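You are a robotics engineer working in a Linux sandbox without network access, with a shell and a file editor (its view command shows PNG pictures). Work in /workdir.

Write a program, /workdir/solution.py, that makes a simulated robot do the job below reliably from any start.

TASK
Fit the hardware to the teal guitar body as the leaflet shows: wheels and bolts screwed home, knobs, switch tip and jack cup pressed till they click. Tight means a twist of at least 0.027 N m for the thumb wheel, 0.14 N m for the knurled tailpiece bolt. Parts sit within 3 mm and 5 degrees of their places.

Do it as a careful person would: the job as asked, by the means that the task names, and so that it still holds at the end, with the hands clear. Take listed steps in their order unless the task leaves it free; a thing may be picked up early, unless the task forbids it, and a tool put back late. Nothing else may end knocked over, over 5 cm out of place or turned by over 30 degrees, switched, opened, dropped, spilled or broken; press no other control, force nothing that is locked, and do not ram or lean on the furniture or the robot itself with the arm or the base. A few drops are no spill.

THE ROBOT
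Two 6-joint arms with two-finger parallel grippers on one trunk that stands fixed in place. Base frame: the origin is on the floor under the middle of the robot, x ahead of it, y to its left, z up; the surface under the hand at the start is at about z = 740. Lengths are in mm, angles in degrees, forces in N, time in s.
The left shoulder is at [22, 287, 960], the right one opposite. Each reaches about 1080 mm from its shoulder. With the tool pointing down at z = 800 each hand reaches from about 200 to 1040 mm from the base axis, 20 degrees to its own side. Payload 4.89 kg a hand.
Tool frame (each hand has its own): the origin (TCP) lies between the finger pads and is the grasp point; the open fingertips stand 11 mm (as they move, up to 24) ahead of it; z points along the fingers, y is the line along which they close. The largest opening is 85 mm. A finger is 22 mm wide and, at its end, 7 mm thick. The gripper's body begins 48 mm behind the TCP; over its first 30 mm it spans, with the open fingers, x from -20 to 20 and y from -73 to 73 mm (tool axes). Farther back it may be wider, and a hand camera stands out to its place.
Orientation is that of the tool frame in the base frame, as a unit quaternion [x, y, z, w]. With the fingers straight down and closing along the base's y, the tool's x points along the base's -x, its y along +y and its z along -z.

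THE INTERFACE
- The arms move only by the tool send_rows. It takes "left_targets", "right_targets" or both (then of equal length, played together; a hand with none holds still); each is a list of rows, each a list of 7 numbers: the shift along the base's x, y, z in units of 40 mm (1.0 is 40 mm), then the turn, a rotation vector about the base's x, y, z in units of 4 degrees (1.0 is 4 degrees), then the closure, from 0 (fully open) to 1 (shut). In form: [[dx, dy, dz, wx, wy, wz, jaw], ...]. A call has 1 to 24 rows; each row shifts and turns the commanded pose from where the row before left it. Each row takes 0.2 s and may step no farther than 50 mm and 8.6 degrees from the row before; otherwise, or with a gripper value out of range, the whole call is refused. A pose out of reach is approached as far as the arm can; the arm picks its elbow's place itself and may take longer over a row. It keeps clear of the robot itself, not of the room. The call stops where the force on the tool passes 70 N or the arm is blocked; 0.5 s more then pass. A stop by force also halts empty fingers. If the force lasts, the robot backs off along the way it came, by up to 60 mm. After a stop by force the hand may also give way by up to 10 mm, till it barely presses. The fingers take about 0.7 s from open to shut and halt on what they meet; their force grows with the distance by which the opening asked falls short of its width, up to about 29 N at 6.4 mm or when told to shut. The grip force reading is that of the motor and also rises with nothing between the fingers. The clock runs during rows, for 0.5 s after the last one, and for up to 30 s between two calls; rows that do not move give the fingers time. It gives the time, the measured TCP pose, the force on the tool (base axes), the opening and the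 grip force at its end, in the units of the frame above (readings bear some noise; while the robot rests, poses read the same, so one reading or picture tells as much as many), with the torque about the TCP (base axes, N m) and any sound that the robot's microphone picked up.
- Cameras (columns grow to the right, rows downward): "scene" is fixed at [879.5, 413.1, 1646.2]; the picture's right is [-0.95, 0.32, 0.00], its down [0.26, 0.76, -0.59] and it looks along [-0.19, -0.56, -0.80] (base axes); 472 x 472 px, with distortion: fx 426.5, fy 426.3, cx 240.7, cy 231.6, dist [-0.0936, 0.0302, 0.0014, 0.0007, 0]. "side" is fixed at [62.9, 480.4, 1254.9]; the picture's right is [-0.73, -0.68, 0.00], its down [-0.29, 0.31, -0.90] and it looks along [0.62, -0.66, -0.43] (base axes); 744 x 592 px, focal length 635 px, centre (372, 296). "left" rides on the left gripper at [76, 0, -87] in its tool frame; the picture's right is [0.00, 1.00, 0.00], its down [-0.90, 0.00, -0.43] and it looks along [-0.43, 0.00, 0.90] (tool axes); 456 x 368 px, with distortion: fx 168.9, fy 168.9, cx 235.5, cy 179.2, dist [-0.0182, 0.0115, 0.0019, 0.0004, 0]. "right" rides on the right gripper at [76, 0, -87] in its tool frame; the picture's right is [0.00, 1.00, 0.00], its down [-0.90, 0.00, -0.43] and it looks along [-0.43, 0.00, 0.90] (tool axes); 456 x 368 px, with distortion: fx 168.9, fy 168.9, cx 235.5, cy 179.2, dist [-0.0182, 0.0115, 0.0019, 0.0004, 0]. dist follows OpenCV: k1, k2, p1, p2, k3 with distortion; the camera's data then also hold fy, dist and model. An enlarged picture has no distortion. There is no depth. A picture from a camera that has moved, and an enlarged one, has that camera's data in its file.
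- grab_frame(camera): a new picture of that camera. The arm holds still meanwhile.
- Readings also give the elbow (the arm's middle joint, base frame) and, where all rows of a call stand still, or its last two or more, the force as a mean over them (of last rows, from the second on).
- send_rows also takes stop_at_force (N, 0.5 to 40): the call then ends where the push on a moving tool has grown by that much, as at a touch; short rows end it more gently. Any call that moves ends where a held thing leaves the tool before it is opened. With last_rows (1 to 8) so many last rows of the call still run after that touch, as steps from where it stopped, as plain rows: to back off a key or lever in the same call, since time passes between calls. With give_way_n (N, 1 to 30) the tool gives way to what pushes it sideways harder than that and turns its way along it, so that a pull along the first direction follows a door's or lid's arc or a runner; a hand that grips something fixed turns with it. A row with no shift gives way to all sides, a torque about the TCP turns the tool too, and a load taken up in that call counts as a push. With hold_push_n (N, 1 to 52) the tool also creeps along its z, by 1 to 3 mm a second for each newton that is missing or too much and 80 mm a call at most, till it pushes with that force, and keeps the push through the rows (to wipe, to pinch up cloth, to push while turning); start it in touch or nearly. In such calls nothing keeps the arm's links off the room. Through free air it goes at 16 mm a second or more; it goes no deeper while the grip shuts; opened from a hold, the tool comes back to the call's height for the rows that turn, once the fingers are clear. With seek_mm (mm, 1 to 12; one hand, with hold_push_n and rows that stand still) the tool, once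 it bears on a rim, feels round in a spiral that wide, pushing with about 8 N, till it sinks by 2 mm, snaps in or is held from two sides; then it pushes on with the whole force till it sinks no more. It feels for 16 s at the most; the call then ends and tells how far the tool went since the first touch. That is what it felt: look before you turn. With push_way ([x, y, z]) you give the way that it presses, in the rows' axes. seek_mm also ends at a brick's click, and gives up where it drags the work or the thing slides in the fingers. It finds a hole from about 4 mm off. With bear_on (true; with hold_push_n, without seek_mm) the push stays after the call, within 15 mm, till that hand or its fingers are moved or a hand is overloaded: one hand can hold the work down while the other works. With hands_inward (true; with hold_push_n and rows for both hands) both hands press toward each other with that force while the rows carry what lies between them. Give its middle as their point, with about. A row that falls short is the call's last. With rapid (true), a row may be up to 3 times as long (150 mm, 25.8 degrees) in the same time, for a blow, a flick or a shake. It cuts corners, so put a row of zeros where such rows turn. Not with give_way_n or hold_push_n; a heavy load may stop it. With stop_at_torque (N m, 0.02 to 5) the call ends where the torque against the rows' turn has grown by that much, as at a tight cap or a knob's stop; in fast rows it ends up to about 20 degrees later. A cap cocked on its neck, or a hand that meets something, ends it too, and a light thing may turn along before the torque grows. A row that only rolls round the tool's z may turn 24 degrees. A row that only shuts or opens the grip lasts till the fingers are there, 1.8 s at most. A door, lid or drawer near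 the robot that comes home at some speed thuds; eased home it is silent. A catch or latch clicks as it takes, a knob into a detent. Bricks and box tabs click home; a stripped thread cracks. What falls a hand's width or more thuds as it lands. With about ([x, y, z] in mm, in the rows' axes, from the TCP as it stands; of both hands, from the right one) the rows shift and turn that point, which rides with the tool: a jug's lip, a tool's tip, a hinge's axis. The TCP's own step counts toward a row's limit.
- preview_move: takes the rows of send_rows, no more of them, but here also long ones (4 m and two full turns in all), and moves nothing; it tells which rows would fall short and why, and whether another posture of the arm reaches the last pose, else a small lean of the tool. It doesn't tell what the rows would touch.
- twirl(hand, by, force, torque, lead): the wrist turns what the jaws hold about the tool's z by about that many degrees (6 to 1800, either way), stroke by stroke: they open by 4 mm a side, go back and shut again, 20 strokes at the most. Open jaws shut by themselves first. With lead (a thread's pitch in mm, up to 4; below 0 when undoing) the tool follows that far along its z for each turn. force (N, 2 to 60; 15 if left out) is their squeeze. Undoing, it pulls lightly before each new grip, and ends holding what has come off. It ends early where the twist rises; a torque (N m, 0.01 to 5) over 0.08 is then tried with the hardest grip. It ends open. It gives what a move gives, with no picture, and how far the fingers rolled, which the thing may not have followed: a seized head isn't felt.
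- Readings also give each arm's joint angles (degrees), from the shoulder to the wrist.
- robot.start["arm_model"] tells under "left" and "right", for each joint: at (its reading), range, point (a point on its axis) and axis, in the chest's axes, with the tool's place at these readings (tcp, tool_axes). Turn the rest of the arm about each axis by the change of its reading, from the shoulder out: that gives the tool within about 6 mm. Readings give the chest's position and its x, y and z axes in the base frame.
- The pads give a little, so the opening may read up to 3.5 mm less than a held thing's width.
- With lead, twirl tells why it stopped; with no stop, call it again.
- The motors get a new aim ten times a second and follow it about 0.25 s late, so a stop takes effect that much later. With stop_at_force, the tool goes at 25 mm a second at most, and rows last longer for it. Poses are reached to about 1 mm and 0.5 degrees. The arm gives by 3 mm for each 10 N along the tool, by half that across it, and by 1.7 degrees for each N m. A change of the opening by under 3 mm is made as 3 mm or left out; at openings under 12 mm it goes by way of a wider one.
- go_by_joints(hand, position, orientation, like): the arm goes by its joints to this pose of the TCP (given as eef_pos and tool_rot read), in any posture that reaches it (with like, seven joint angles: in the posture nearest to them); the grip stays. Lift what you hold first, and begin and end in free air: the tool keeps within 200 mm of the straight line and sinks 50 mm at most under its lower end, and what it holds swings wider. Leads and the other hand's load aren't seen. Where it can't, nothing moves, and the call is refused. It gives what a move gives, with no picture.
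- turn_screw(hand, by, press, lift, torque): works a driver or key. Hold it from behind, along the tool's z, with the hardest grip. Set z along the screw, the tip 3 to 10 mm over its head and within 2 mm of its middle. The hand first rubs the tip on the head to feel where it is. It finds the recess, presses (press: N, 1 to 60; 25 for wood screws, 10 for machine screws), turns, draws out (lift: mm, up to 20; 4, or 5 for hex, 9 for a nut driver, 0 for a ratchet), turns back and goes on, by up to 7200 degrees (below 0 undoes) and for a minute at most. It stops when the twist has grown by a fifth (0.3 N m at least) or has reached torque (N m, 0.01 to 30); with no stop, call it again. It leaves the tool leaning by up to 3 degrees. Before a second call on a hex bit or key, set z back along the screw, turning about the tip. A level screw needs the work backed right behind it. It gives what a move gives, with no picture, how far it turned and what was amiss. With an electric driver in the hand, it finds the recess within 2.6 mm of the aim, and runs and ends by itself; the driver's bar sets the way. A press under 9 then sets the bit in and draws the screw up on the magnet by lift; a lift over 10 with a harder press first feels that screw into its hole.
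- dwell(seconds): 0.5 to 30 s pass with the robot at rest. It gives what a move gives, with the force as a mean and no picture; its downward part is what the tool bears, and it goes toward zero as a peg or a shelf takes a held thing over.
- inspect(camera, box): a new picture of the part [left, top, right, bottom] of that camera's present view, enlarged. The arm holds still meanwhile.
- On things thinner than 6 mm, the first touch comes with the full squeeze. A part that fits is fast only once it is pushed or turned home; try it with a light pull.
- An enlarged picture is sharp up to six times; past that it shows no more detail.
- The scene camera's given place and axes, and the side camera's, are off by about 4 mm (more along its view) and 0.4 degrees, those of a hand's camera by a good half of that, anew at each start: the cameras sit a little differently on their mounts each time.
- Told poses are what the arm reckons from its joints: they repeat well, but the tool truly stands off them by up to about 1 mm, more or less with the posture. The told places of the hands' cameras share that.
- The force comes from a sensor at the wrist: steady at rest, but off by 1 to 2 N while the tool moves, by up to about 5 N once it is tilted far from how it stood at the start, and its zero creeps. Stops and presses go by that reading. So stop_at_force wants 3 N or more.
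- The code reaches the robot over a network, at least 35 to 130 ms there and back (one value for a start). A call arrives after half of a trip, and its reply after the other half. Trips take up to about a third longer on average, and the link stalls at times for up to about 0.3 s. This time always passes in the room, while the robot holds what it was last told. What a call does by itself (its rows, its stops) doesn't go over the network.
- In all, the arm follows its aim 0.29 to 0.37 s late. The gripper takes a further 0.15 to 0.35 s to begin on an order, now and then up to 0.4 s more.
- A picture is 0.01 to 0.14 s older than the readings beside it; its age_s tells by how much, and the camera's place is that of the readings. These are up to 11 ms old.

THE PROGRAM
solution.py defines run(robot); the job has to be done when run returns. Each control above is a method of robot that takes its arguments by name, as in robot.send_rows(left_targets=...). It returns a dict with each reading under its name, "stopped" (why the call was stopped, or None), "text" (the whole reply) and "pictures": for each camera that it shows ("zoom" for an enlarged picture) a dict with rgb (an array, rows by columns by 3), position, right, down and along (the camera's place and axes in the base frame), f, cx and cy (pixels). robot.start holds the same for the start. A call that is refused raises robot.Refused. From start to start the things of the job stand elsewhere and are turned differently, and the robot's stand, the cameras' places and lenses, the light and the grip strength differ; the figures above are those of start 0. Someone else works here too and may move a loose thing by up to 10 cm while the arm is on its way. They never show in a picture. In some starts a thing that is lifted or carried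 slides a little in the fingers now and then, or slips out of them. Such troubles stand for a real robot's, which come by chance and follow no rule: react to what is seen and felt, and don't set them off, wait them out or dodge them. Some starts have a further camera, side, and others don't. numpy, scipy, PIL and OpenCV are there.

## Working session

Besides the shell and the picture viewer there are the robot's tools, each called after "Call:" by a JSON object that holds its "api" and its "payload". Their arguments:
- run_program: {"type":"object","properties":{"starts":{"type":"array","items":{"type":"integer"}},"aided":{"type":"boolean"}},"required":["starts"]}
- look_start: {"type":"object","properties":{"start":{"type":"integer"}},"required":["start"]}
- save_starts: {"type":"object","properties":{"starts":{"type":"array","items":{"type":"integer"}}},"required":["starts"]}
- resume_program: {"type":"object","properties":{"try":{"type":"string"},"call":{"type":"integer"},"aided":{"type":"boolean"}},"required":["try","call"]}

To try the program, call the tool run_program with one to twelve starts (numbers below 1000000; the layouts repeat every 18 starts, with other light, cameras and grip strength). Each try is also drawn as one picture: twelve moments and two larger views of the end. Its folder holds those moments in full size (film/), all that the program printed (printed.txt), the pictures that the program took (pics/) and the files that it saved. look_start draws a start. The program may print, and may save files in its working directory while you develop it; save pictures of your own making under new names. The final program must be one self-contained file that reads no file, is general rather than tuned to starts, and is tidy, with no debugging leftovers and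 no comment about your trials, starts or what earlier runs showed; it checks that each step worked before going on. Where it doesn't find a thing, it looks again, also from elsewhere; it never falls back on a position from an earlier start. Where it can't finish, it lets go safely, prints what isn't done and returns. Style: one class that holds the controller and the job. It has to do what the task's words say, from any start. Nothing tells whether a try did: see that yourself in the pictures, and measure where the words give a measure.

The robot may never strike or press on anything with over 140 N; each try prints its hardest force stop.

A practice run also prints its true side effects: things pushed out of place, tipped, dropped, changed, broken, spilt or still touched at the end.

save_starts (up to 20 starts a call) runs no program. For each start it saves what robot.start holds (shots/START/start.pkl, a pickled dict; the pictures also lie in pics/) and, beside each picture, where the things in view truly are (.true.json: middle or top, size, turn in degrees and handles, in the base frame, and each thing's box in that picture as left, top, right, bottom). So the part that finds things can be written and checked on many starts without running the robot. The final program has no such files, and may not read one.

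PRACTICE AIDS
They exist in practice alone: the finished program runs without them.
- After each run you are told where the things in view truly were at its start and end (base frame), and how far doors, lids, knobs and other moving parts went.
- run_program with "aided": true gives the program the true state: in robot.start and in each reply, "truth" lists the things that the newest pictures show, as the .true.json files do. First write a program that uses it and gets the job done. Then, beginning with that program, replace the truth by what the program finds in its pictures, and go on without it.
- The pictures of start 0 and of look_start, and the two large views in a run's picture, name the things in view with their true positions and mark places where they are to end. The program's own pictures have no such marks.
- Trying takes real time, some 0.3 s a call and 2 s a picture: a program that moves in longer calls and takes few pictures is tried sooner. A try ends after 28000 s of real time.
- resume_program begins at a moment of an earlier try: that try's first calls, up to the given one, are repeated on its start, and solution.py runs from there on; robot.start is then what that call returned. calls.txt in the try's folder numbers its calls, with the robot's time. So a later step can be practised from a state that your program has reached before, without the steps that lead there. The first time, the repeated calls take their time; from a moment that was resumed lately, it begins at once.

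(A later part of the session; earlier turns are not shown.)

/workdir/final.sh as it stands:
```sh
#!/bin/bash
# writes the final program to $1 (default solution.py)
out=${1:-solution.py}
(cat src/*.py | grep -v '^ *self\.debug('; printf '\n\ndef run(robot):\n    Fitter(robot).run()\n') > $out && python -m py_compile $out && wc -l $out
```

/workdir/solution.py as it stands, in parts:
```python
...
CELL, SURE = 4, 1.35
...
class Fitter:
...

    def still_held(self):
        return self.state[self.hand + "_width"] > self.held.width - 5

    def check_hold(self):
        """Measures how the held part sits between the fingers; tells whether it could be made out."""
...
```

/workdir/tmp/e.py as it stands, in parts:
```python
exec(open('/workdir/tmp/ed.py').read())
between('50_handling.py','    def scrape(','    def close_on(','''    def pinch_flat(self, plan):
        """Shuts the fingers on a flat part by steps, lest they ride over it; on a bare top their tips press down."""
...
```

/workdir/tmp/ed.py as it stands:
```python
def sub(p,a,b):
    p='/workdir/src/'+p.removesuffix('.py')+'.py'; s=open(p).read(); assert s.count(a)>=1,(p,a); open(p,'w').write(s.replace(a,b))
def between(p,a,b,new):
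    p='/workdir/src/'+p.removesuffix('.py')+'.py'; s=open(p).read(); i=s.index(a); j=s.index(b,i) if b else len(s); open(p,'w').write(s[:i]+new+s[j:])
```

```bash
cd /workdir; python tmp/shots.py 046_start300 3 1 79 82 83 86 87 88; grep -h "left the tool" runs/03[2-5]*/log.txt | cut -c1-170 | sort | uniq -c | sort -rn | head -20; cat src/35_finding.py | sed -n 95,216p
```

```text
      3  TROUBLE the arm was stopped (stopped in row 5 (right hand): the held thing left the tool; the commanded pose is now the measured one)
      2  TROUBLE the arm was stopped (stopped in row 6 (right hand): the held thing left the tool; the commanded pose is now the measured one)
      2  TROUBLE the arm was stopped (stopped in row 24 (right hand): the held thing left the tool; the commanded pose is now the measured one)
      1  TROUBLE the arm was stopped (stopped in row 8 (right hand): the held thing left the tool; the commanded pose is now the measured one)
      1  TROUBLE the arm was stopped (stopped in row 4 (right hand): the held thing left the tool; the commanded pose is now the measured one)
      1  TROUBLE the arm was stopped (stopped in row 15 (right hand): the held thing left the tool; the commanded pose is now the measured one)
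      1  TROUBLE the arm was stopped (stopped in row 11 (right hand): the held thing left the tool; the commanded pose is now the measured one)
      1   #81 t158/10 r 24  [755.6, -169.3, 861.2] [0.0, -0.2, -0.6] F[0.0, -0.2, -0.4] Tz-0.01 w11.6 g2.0 stopped in row 24 (right hand): the held thing left the tool; the comma
      1   #74 t152/2 r 6  [758.4, -226.3, 860.3] [0.1, -0.0, 0.1] F[-0.8, -0.3, -0.8] Tz0.02 w3.5 g1.9 stopped in row 5 (right hand): the held thing left the tool; the commanded 
      1   #73 t135/3 r 6  [710.7, -112.0, 862.6] [0.1, 0.0, -0.2] F[-0.4, -1.3, 0.3] Tz0.01 w0.0 g28.9 stopped in row 6 (right hand): the held thing left the tool; the commanded 
      1   #696 t1231/10 r 24  [653.6, -2.6, 851.7] [3.2, -26.9, 0.1] F[0.3, 0.1, -0.4] Tz0.01 w0.0 g25.2 stopped in row 24 (right hand): the held thing left the tool; the command
      1   #60 t121/2 r 24  [631.5, -464.7, 825.9] [-59.5, -25.1, 0.1] F[0.2, 1.2, -0.1] Tz-0.02 w0.0 g27.7 stopped in row 5 (right hand): the held thing left the tool; the comman
      1   #350 t626/3 r 23  [669.6, -431.9, 853.9] [46.1, 20.1, -0.1] F[-0.4, -1.7, -1.0] Tz-0.04 w0.0 g33.8 stopped in row 6 (right hand): the held thing left the tool; the comm
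      1   #350 t605/3 r 4  [552.6, -504.9, 792.4] [44.3, 34.9, -0.1] F[1.0, 1.3, -1.9] Tz0.06 w0.0 g29.8 stopped in row 4 (right hand): the held thing left the tool; the commande
      1   #326 t575/3 r 16  [660.3, -384.1, 835.6] [33.6, 30.3, -0.1] F[-1.0, -1.6, -0.9] Tz-0.03 w0.0 g33.8 stopped in row 8 (right hand): the held thing left the tool; the comm
      1   #315 t540/2 r 7  [657.1, -100.2, 848.1] [0.3, -0.1, -0.3] F[-0.9, -0.1, -0.6] Tz0.01 w0.0 g29.5 stopped in row 5 (right hand): the held thing left the tool; the command
      1   #298 t522/5 r 15  [582.8, -259.0, 852.8] [-0.0, -29.7, -0.3] F[-0.6, -0.8, -0.1] Tz0.02 w0.0 g30.3 stopped in row 15 (right hand): the held thing left the tool; the com
      1   #105 t198/4 r 24  [938.0, -377.3, 908.9] [7.3, -0.0, -16.2] F[0.1, -0.4, 0.7] Tz0.05 w0.0 g26.7 heard: thud | stopped in row 11 (right hand): the held thing left the to
    mask = np.zeros(view.size[::-1], np.uint8)
    for core, profile in model.solids:
        points = apply(pose, np.vstack([ring(core, radius, height, 3)[0] for radius, height, _ in profile]))
        cv2.fillConvexPoly(mask, cv2.convexHull(np.round(project(view, points)).astype(np.int32)), 1)
    return mask


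def stencil(mask):
    """Weights that compare a silhouette with a band round it."""
    band = cv2.dilate(mask, np.ones((13, 13))) - cv2.dilate(mask, np.ones((3, 3)))
    return (mask / max(mask.sum(), 1) - band / max(band.sum(), 1)).astype(np.float32)


def resting(model, tilt, yaw, slope=0):
    """Pose of a part that touches a level face, with its middle over the origin. A long part tilts about its length."""
    turn = (tilt, 0, 0) if model.long else (0, tilt, 0)
    pose = upright((0, 0, 0), yaw) @ frame(turn=(0, slope, 0)) @ frame(turn=turn) @ frame(-UP * model.height / 2)
    return raised(pose, -apply(pose, model.points)[:, 2].min())


def attitudes(model, yaw):
    """Poses that cover the ways in which a fallen part can lie; a long one lies along about this yaw."""
    if model.long:
        return [resting(model, tilt, yaw + turn, slope)
                for tilt in range(0, 360, 18) for slope in range(-45, 46, 15) for turn in (-6, 0, 6)]
    tilts = {*model.rests, *range(0, 91 if model.height < 6 else 181, 15)}
    return [resting(model, tilt, yaw) for tilt in sorted(tilts) for yaw in (range(0, 360, 20) if tilt % 180 else [0])]


def settled(terrain, model, pose):
    """The pose, raised or lowered till the part touches the terrain."""
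    return raised(pose, -clearance(terrain, apply(pose, model.points)))


def blobs(view, likeness, model, tilt, level):
    """Pixels, yaws and scores at which a part that rests at a level best covers the pixels that are like it."""
    below = frame((*view.pose[:2, 3], level))
    half = int(view.focal * (max(model.radius, model.height) + 10) / (view.pose[2, 3] - level))
    patch = SimpleNamespace(**{**vars(view), "centre": np.array([half, half]), "size": np.array([2 * half + 1] * 2)})
    yaws = range(0, 180, 10) if model.long or tilt % 180 else [0]
    scores = np.array([cv2.filter2D(likeness, -1, stencil(silhouette(patch, model, below @ resting(model, tilt, yaw))))
                       for yaw in yaws])
    best, found = scores.max(axis=0), []
    while len(found) < model.count + 2 and best.max() > 0.3:
        row, column = np.unravel_index(best.argmax(), best.shape)
        found.append(((column, row), yaws[scores[:, row, column].argmax()], best.max()))
        cv2.circle(best, (int(column), int(row)), half // 2, 0, -1)
    return found


def colour_fits(view, model, mask):
    """Whether what a mask covers is orange just if the part is. The bridge, with its brass saddles, may be either."""
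    hues = (tones(view)[0] + view.lab[..., 1] / 5)[cv2.erode(mask, np.ones((3, 3))) > 0]
    return len(hues) > 0 and (model is BRIDGE or (np.percentile(hues, 85) > 2.5) == (model is ORANGE_KNOB))


def overlap(one, other):
    """Whether the middle of either part lies within the other."""
    return any((planes @ inv(a.pose) @ b.pose @ (0, 0, b.model.height / 2, 1)).max() < 4
               for a, b in ((one, other), (other, one)) for planes in a.model.hulls)


def play(model, pose):
    """How far a loose part's pose is left free in a fit."""
    if min(abs(lean(pose) - tilt) for tilt in (0, *model.rests)) > 0.01:
        return FREE_PLAY
    return 3, 3, 0.7, 0, 0, 5 * (model.long or 1 < lean(pose) < 179)


def is_gone(view, model, pose):
    """Whether a view that should show a thing does not."""
    return (in_sight(view, apply(pose, model.points)).all()
            and locate([view], model, [pose], 4, (3, 3, 1, 0, 0, 2), 2)[1] < 0.3)


def fit_rests(views, model, pose):
    """For each way in which a part can rest near a pose, the pose that fits the views best."""
    terrain, spot = grown(views[0].terrain, -5), middle_of(model, pose)
    for tilt in model.rests:
        yaws = range(0, 360, 20) if tilt % 180 else [0]
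        if model.long:
            yaws = [heading(pose[:3, 0]) + end + turn for end in (0, 180) for turn in (-6, -3, 0, 3, 6)]
        poses = [settled(terrain, model, shifted(resting(model, tilt, yaw), spot)) for yaw in yaws]
        yield locate(views, model, poses, 12, play(model, poses[0]))[0]


def likeliest(views, model, poses):
    """Of the poses in which a part neither sinks in nor floats, the one with the most edges that show, and its support.

    A part is likelier to rest than to lean, above all where there is nothing to lean on.
    """
    low, high = (grown(views[0].terrain, margin) for margin in (-5, 3))

    def evidence(pose):
        points = apply(pose, model.points)
        if clearance(low, points) < -3 or clearance(high, points) > 6:
            return -np.inf
        level = ground(high, points).max() - ground(low, points).min() < 1
        odds = 1 if play(model, pose) != FREE_PLAY else 0.6 if level else 0.87
        return (edge_scores(views, model, pose) - 0.3).sum() * (odds + 0.05 * (lean(pose) < 45))

    best = max(poses, key=evidence)
    return best, support(views, model, best) * (evidence(best) > 0)


def fit_fallen(top, views, model, poses):
    """Pose and support of a part in close views, given poses that fit the view from above at some height."""
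    low, high = (grown(views[0].terrain, margin) for margin in (-5, 3))
    rays = [middle_of(model, pose) - top.pose[:3, 3] for pose in poses]
    free = [shifted(pose, ray / ray[2] * height) for pose, ray in zip(poses, rays) for height in range(-48, 49, 3)]
    free = [pose for pose in free
            if clearance(low, points := apply(pose, model.points)) > -4 and clearance(high, points) < 4]
    fits = [refine([top, *views], model, pose, FREE_PLAY)
            for view in views for pose in scan(view, model, free, 3, 6, 1)]
    fits += [pose @ frame(UP * model.height, (180, 0, 0)) for pose in fits]
    fits = [refine(views, model, pose, FREE_PLAY, (4, 3, 2, 2)) for pose in fits]
    best = likeliest(views, model, fits + poses[:1])[0]
    middle = middle_of(model, best)
    nearby = [frame(middle + UP * height, turn) @ shifted(best, -middle)
              for turn in grid(*[range(-16, 17, 8)] * 3) for height in (-3, 0, 3)]
    better = locate(views, model, nearby, 4, FREE_PLAY, 6)[0]
    return likeliest(views, model, [best, better, *fit_rests(views, model, best)])
```

View /workdir/tmp/a.png

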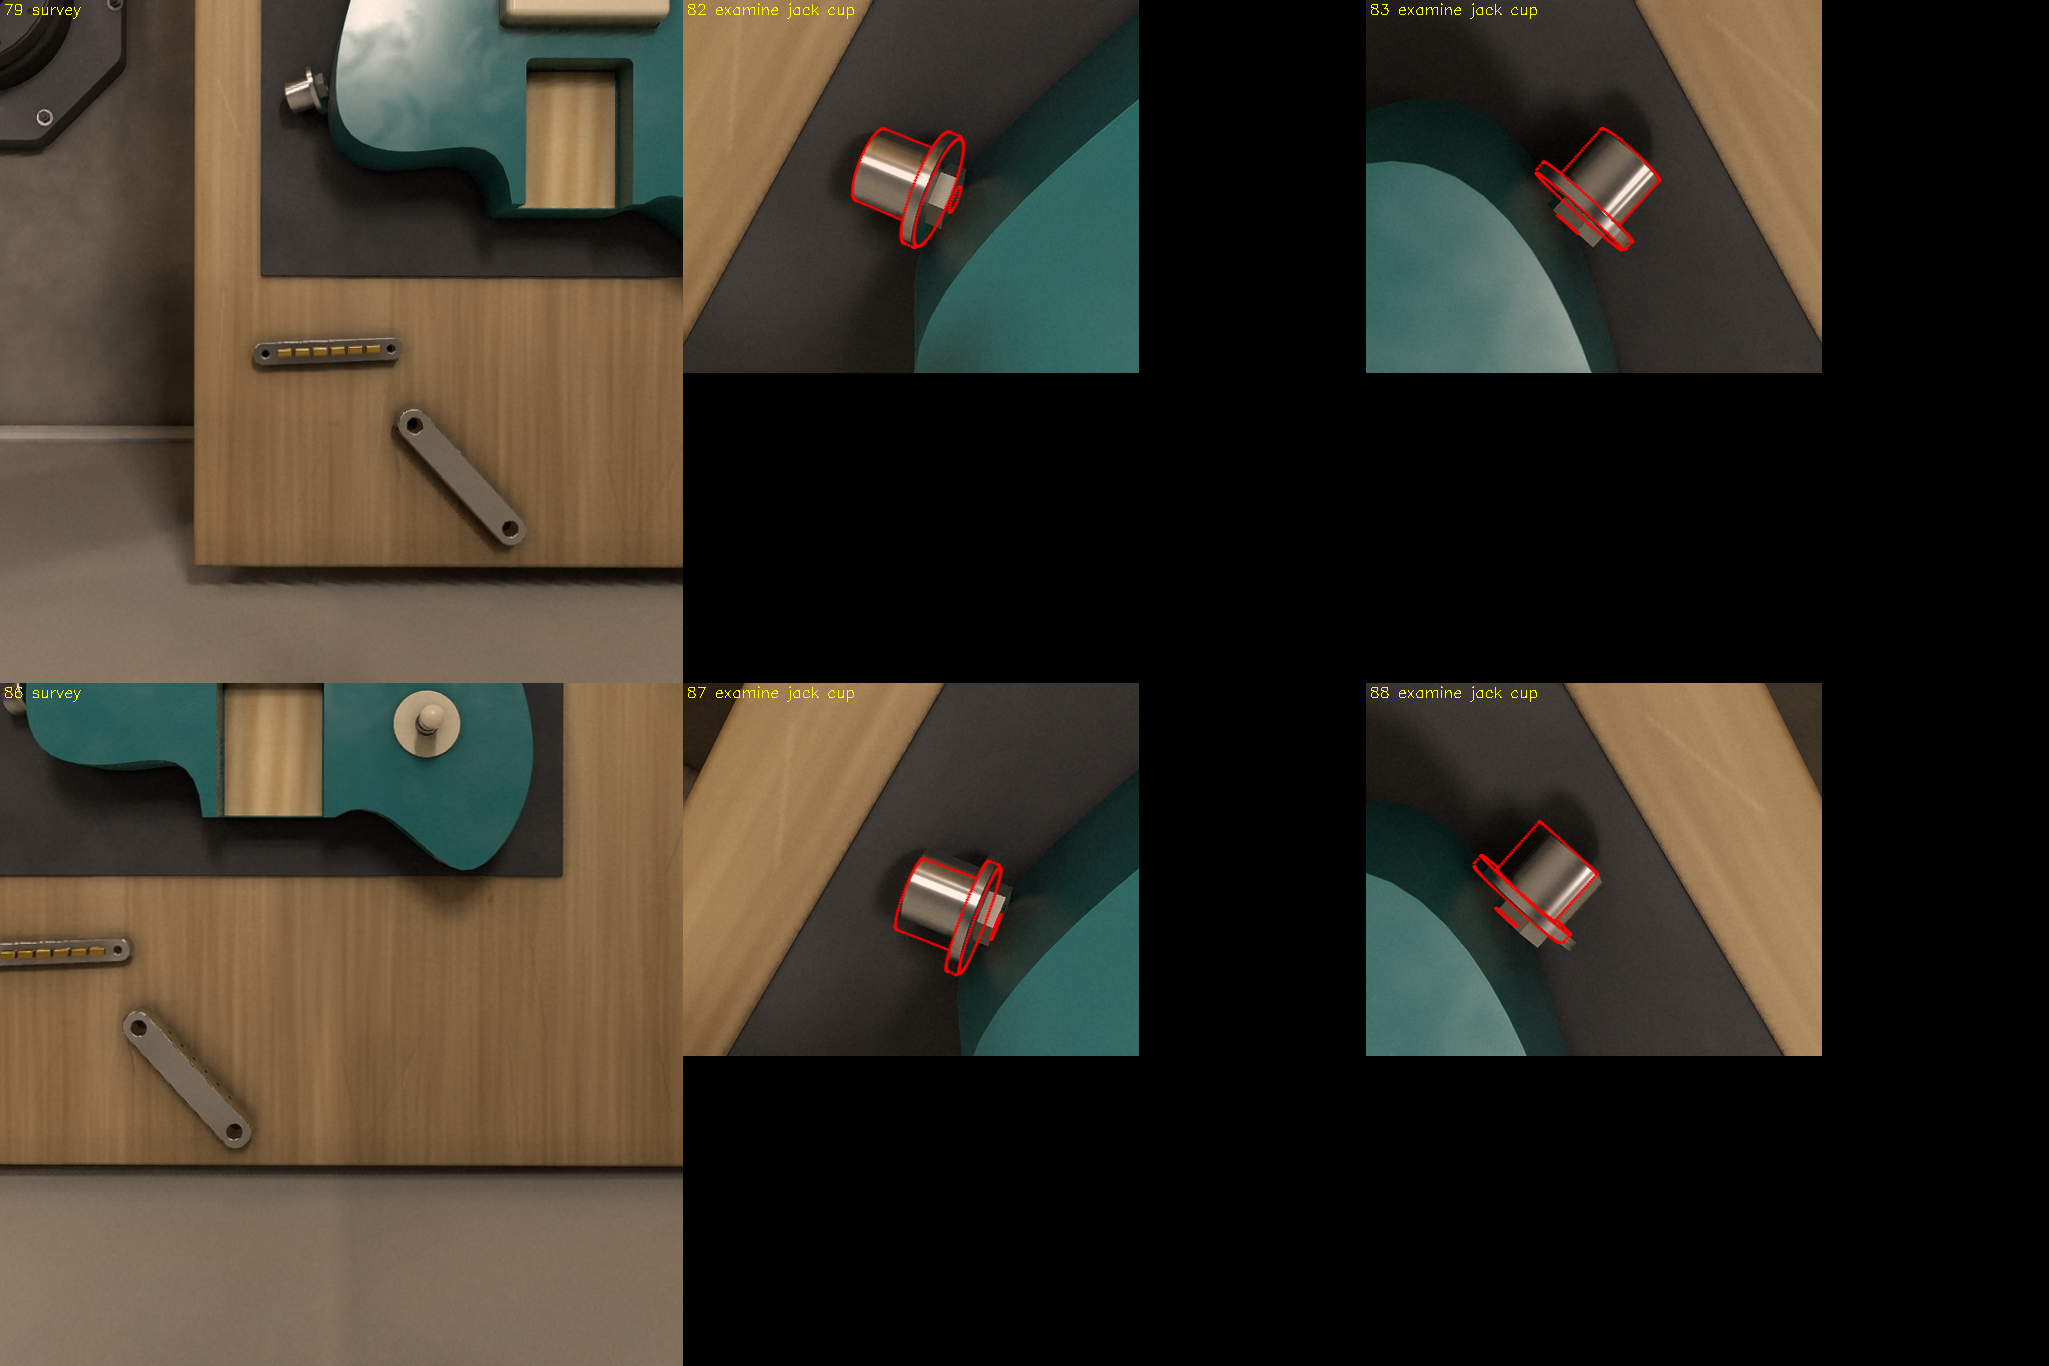

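```bash
cd /workdir; grep -n "SURE\b" src/*.py | head -3; grep -n -A14 "^def hardware" src/*.py; grep -h "examine jack cup" runs/04[0-6]*/log.txt | sed 's/  */ /g' | awk '{print $(NF-2), $(NF-1), $NF, $0}' | awk '$1>0.2 && $2>0.36 && $2<0.62' | cut -c1-120 | head -40
```

```text
src/35_finding.py:5:CELL, SURE = 4, 1.35
src/45_survey.py:171:        for least, bonus in ((SURE, 0), (1.05, 1)):
src/45_survey.py:245:            if part.model is model and part.score > SURE:
src/25_models.py:9:def hardware(name, count, solids, marks=(), spacing=0.7, **facts):
src/25_models.py-10-    """Model of a part, with the facts that its handling needs."""
src/25_models.py-11-    model = shape(solids, marks, spacing)
src/25_models.py-12-    vars(model).update(name=name, count=count, long=False, rests=(0,), topples=(), pitch=0, clicks=False, push=0,
src/25_models.py-13-                       clear=0.45, slack=4, steepest=63 if facts.get("long") else 56,
src/25_models.py-14-                       height=model.points[:, 2].max(), radius=norm(model.points[:, :2], axis=1).max())
src/25_models.py-15-    vars(model).update(facts)
src/25_models.py-16-    return model
src/25_models.py-17-
src/25_models.py-18-
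src/25_models.py-19-def fingertip(opening):
src/25_models.py-20-    """How far the fingertips stand ahead of the TCP."""
src/25_models.py-21-    return np.interp(opening, (9, 25, 42, 64, 85), (24, 23.4, 21.7, 17.5, 10.5))
src/25_models.py-22-
src/25_models.py-23-
0.5 0.53 0.8 [149] examine jack cup [670.85 25.48 768.1 ] 72.0 0.5 0.53 0.8
0.33 0.53 0.79 [83] examine jack cup [761.67 67.82 751.52] 72.0 0.33 0.53 0.79
0.47 0.56 0.81 [120] examine jack cup [761.82 67.75 751.54] 72.0 0.47 0.56 0.81
0.52 0.57 0.86 [124] examine jack cup [762.43 67.39 751.48] 72.0 0.52 0.57 0.86
0.52 0.56 1.16 [65] examine jack cup [732.87 -72.46 796.09] 72.0 0.52 0.56 1.16
0.52 0.56 1.15 [70] examine jack cup [758.33 -74.21 795.97] 72.0 0.52 0.56 1.15
0.55 0.61 1.3 [75] examine jack cup [793.42 -68.95 796.23] 70.93 0.55 0.61 1.3
0.34 0.45 0.93 [83] examine jack cup [ 467.58 -399.85 754.17] 68.47 0.34 0.45 0.93
0.34 0.46 0.98 [120] examine jack cup [ 467.71 -399.88 754. ] 68.45 0.34 0.46 0.98
0.35 0.49 0.99 [159] examine jack cup [ 467.53 -400.07 754.09] 70.75 0.35 0.49 0.99
```

```bash
cd /workdir; for f in runs/03[2-9]*/log.txt runs/04*/log.txt; do grep " examine " $f | sed 's/  */ /g' | awk -v f=$(basename $(dirname $f)) '{l=$(NF-2); s=$(NF-1); t=$NF+l; c=($0 ~ /pickup/)?0.7:0.45; if (l>0.25 && s>c && t<1.5) print t, f, $0}'; done | sort -k4,5 -k1,1n | cut -c1-120
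```

```text
1.39 040_start311 [271] examine black knob [487.61 -14.42 750.91] 0.0 0.41 0.47 0.98
1.24 032_start233 [66] examine bridge [456.44 509.58 749.55] 169.22 0.32 0.6 0.92
1.48 044_start305 [131] examine bridge [476.73 521.77 746.25] 140.0 0.29 0.48 1.19
1.12 045_start308 [83] examine jack cup [761.67 67.82 751.52] 72.0 0.33 0.53 0.79
1.28 045_start308 [120] examine jack cup [761.82 67.75 751.54] 72.0 0.47 0.56 0.81
1.3 045_start300 [149] examine jack cup [670.85 25.48 768.1 ] 72.0 0.5 0.53 0.8
1.32 046_start300 [120] examine jack cup [ 467.71 -399.88 754. ] 68.45 0.34 0.46 0.98
1.34 046_start300 [159] examine jack cup [ 467.53 -400.07 754.09] 70.75 0.35 0.49 0.99
1.38 045_start308 [124] examine jack cup [762.43 67.39 751.48] 72.0 0.52 0.57 0.86
1.48 039_start304 [139] examine jack cup [716.43 -0. 796.95] 72.0 0.42 0.51 1.06
1.14 040_start302 [97] examine switch ring [ 782.85 -307.65 793.84] 76.42 0.26 0.68 0.88
1.17 045_start300 [49] examine switch ring [ 581.97 -438.69 788.45] 79.71 0.26 0.6 0.91
1.24 040_start302 [221] examine switch ring [968.7 442.86 756.96] 112.13 0.42 0.7 0.82
1.23 042_start305 [30] examine tailpiece [763.98 18.32 779.28] 76.19 0.48 0.57 0.75
1.24 040_start311 [44] examine tailpiece bolt [809.75 28.8 746.84] 73.92 0.44 0.51 0.8
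1.37 039_start308 [41] examine tailpiece bolt [625.27 -70.86 792.56] 75.0 0.4 0.47 0.97
1.4 040_start302 [44] examine tailpiece bolt [769.41 -25.61 792.47] 74.0 0.53 0.55 0.87
1.41 039_start301 [72] examine tailpiece bolt [851.58 43.29 747.24] 73.92 0.61 0.64 0.8
1.44 039_start301 [32] examine tailpiece bolt [851.09 43.15 746.19] 72.88 0.52 0.59 0.92
1.16 033_start245 [112] examine thumb wheel [926.97 476.18 751.57] 76.73 0.3 0.49 0.86
```

```bash
cd /workdir; python - <<'EOF'
exec(open('tmp/ed.py').read())
sub('45_survey', "            if part.model is model and part.score > SURE:\n", "            if part.model is model and part.score > SURE - 0.1:\n")
sub('50_handling', '''    def still_held(self):
        return self.state[self.hand + "_width"] > self.held.width - 5
''', '''    def still_held(self):
        slipped = "left the tool" in (self.state.get("stopped") or "")
        return not slipped and self.state[self.hand + "_width"] > self.held.width - 5
''')
EOF
./final.sh && python tmp/lint.py 120; cp solution.py tmp/final_047.py; cp -r src tmp/src_047; grep -c debug solution.py
```

```text
1978 solution.py
unused function __init__
attrs never read set()
Counter({110: 91, 120: 5})
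0
```

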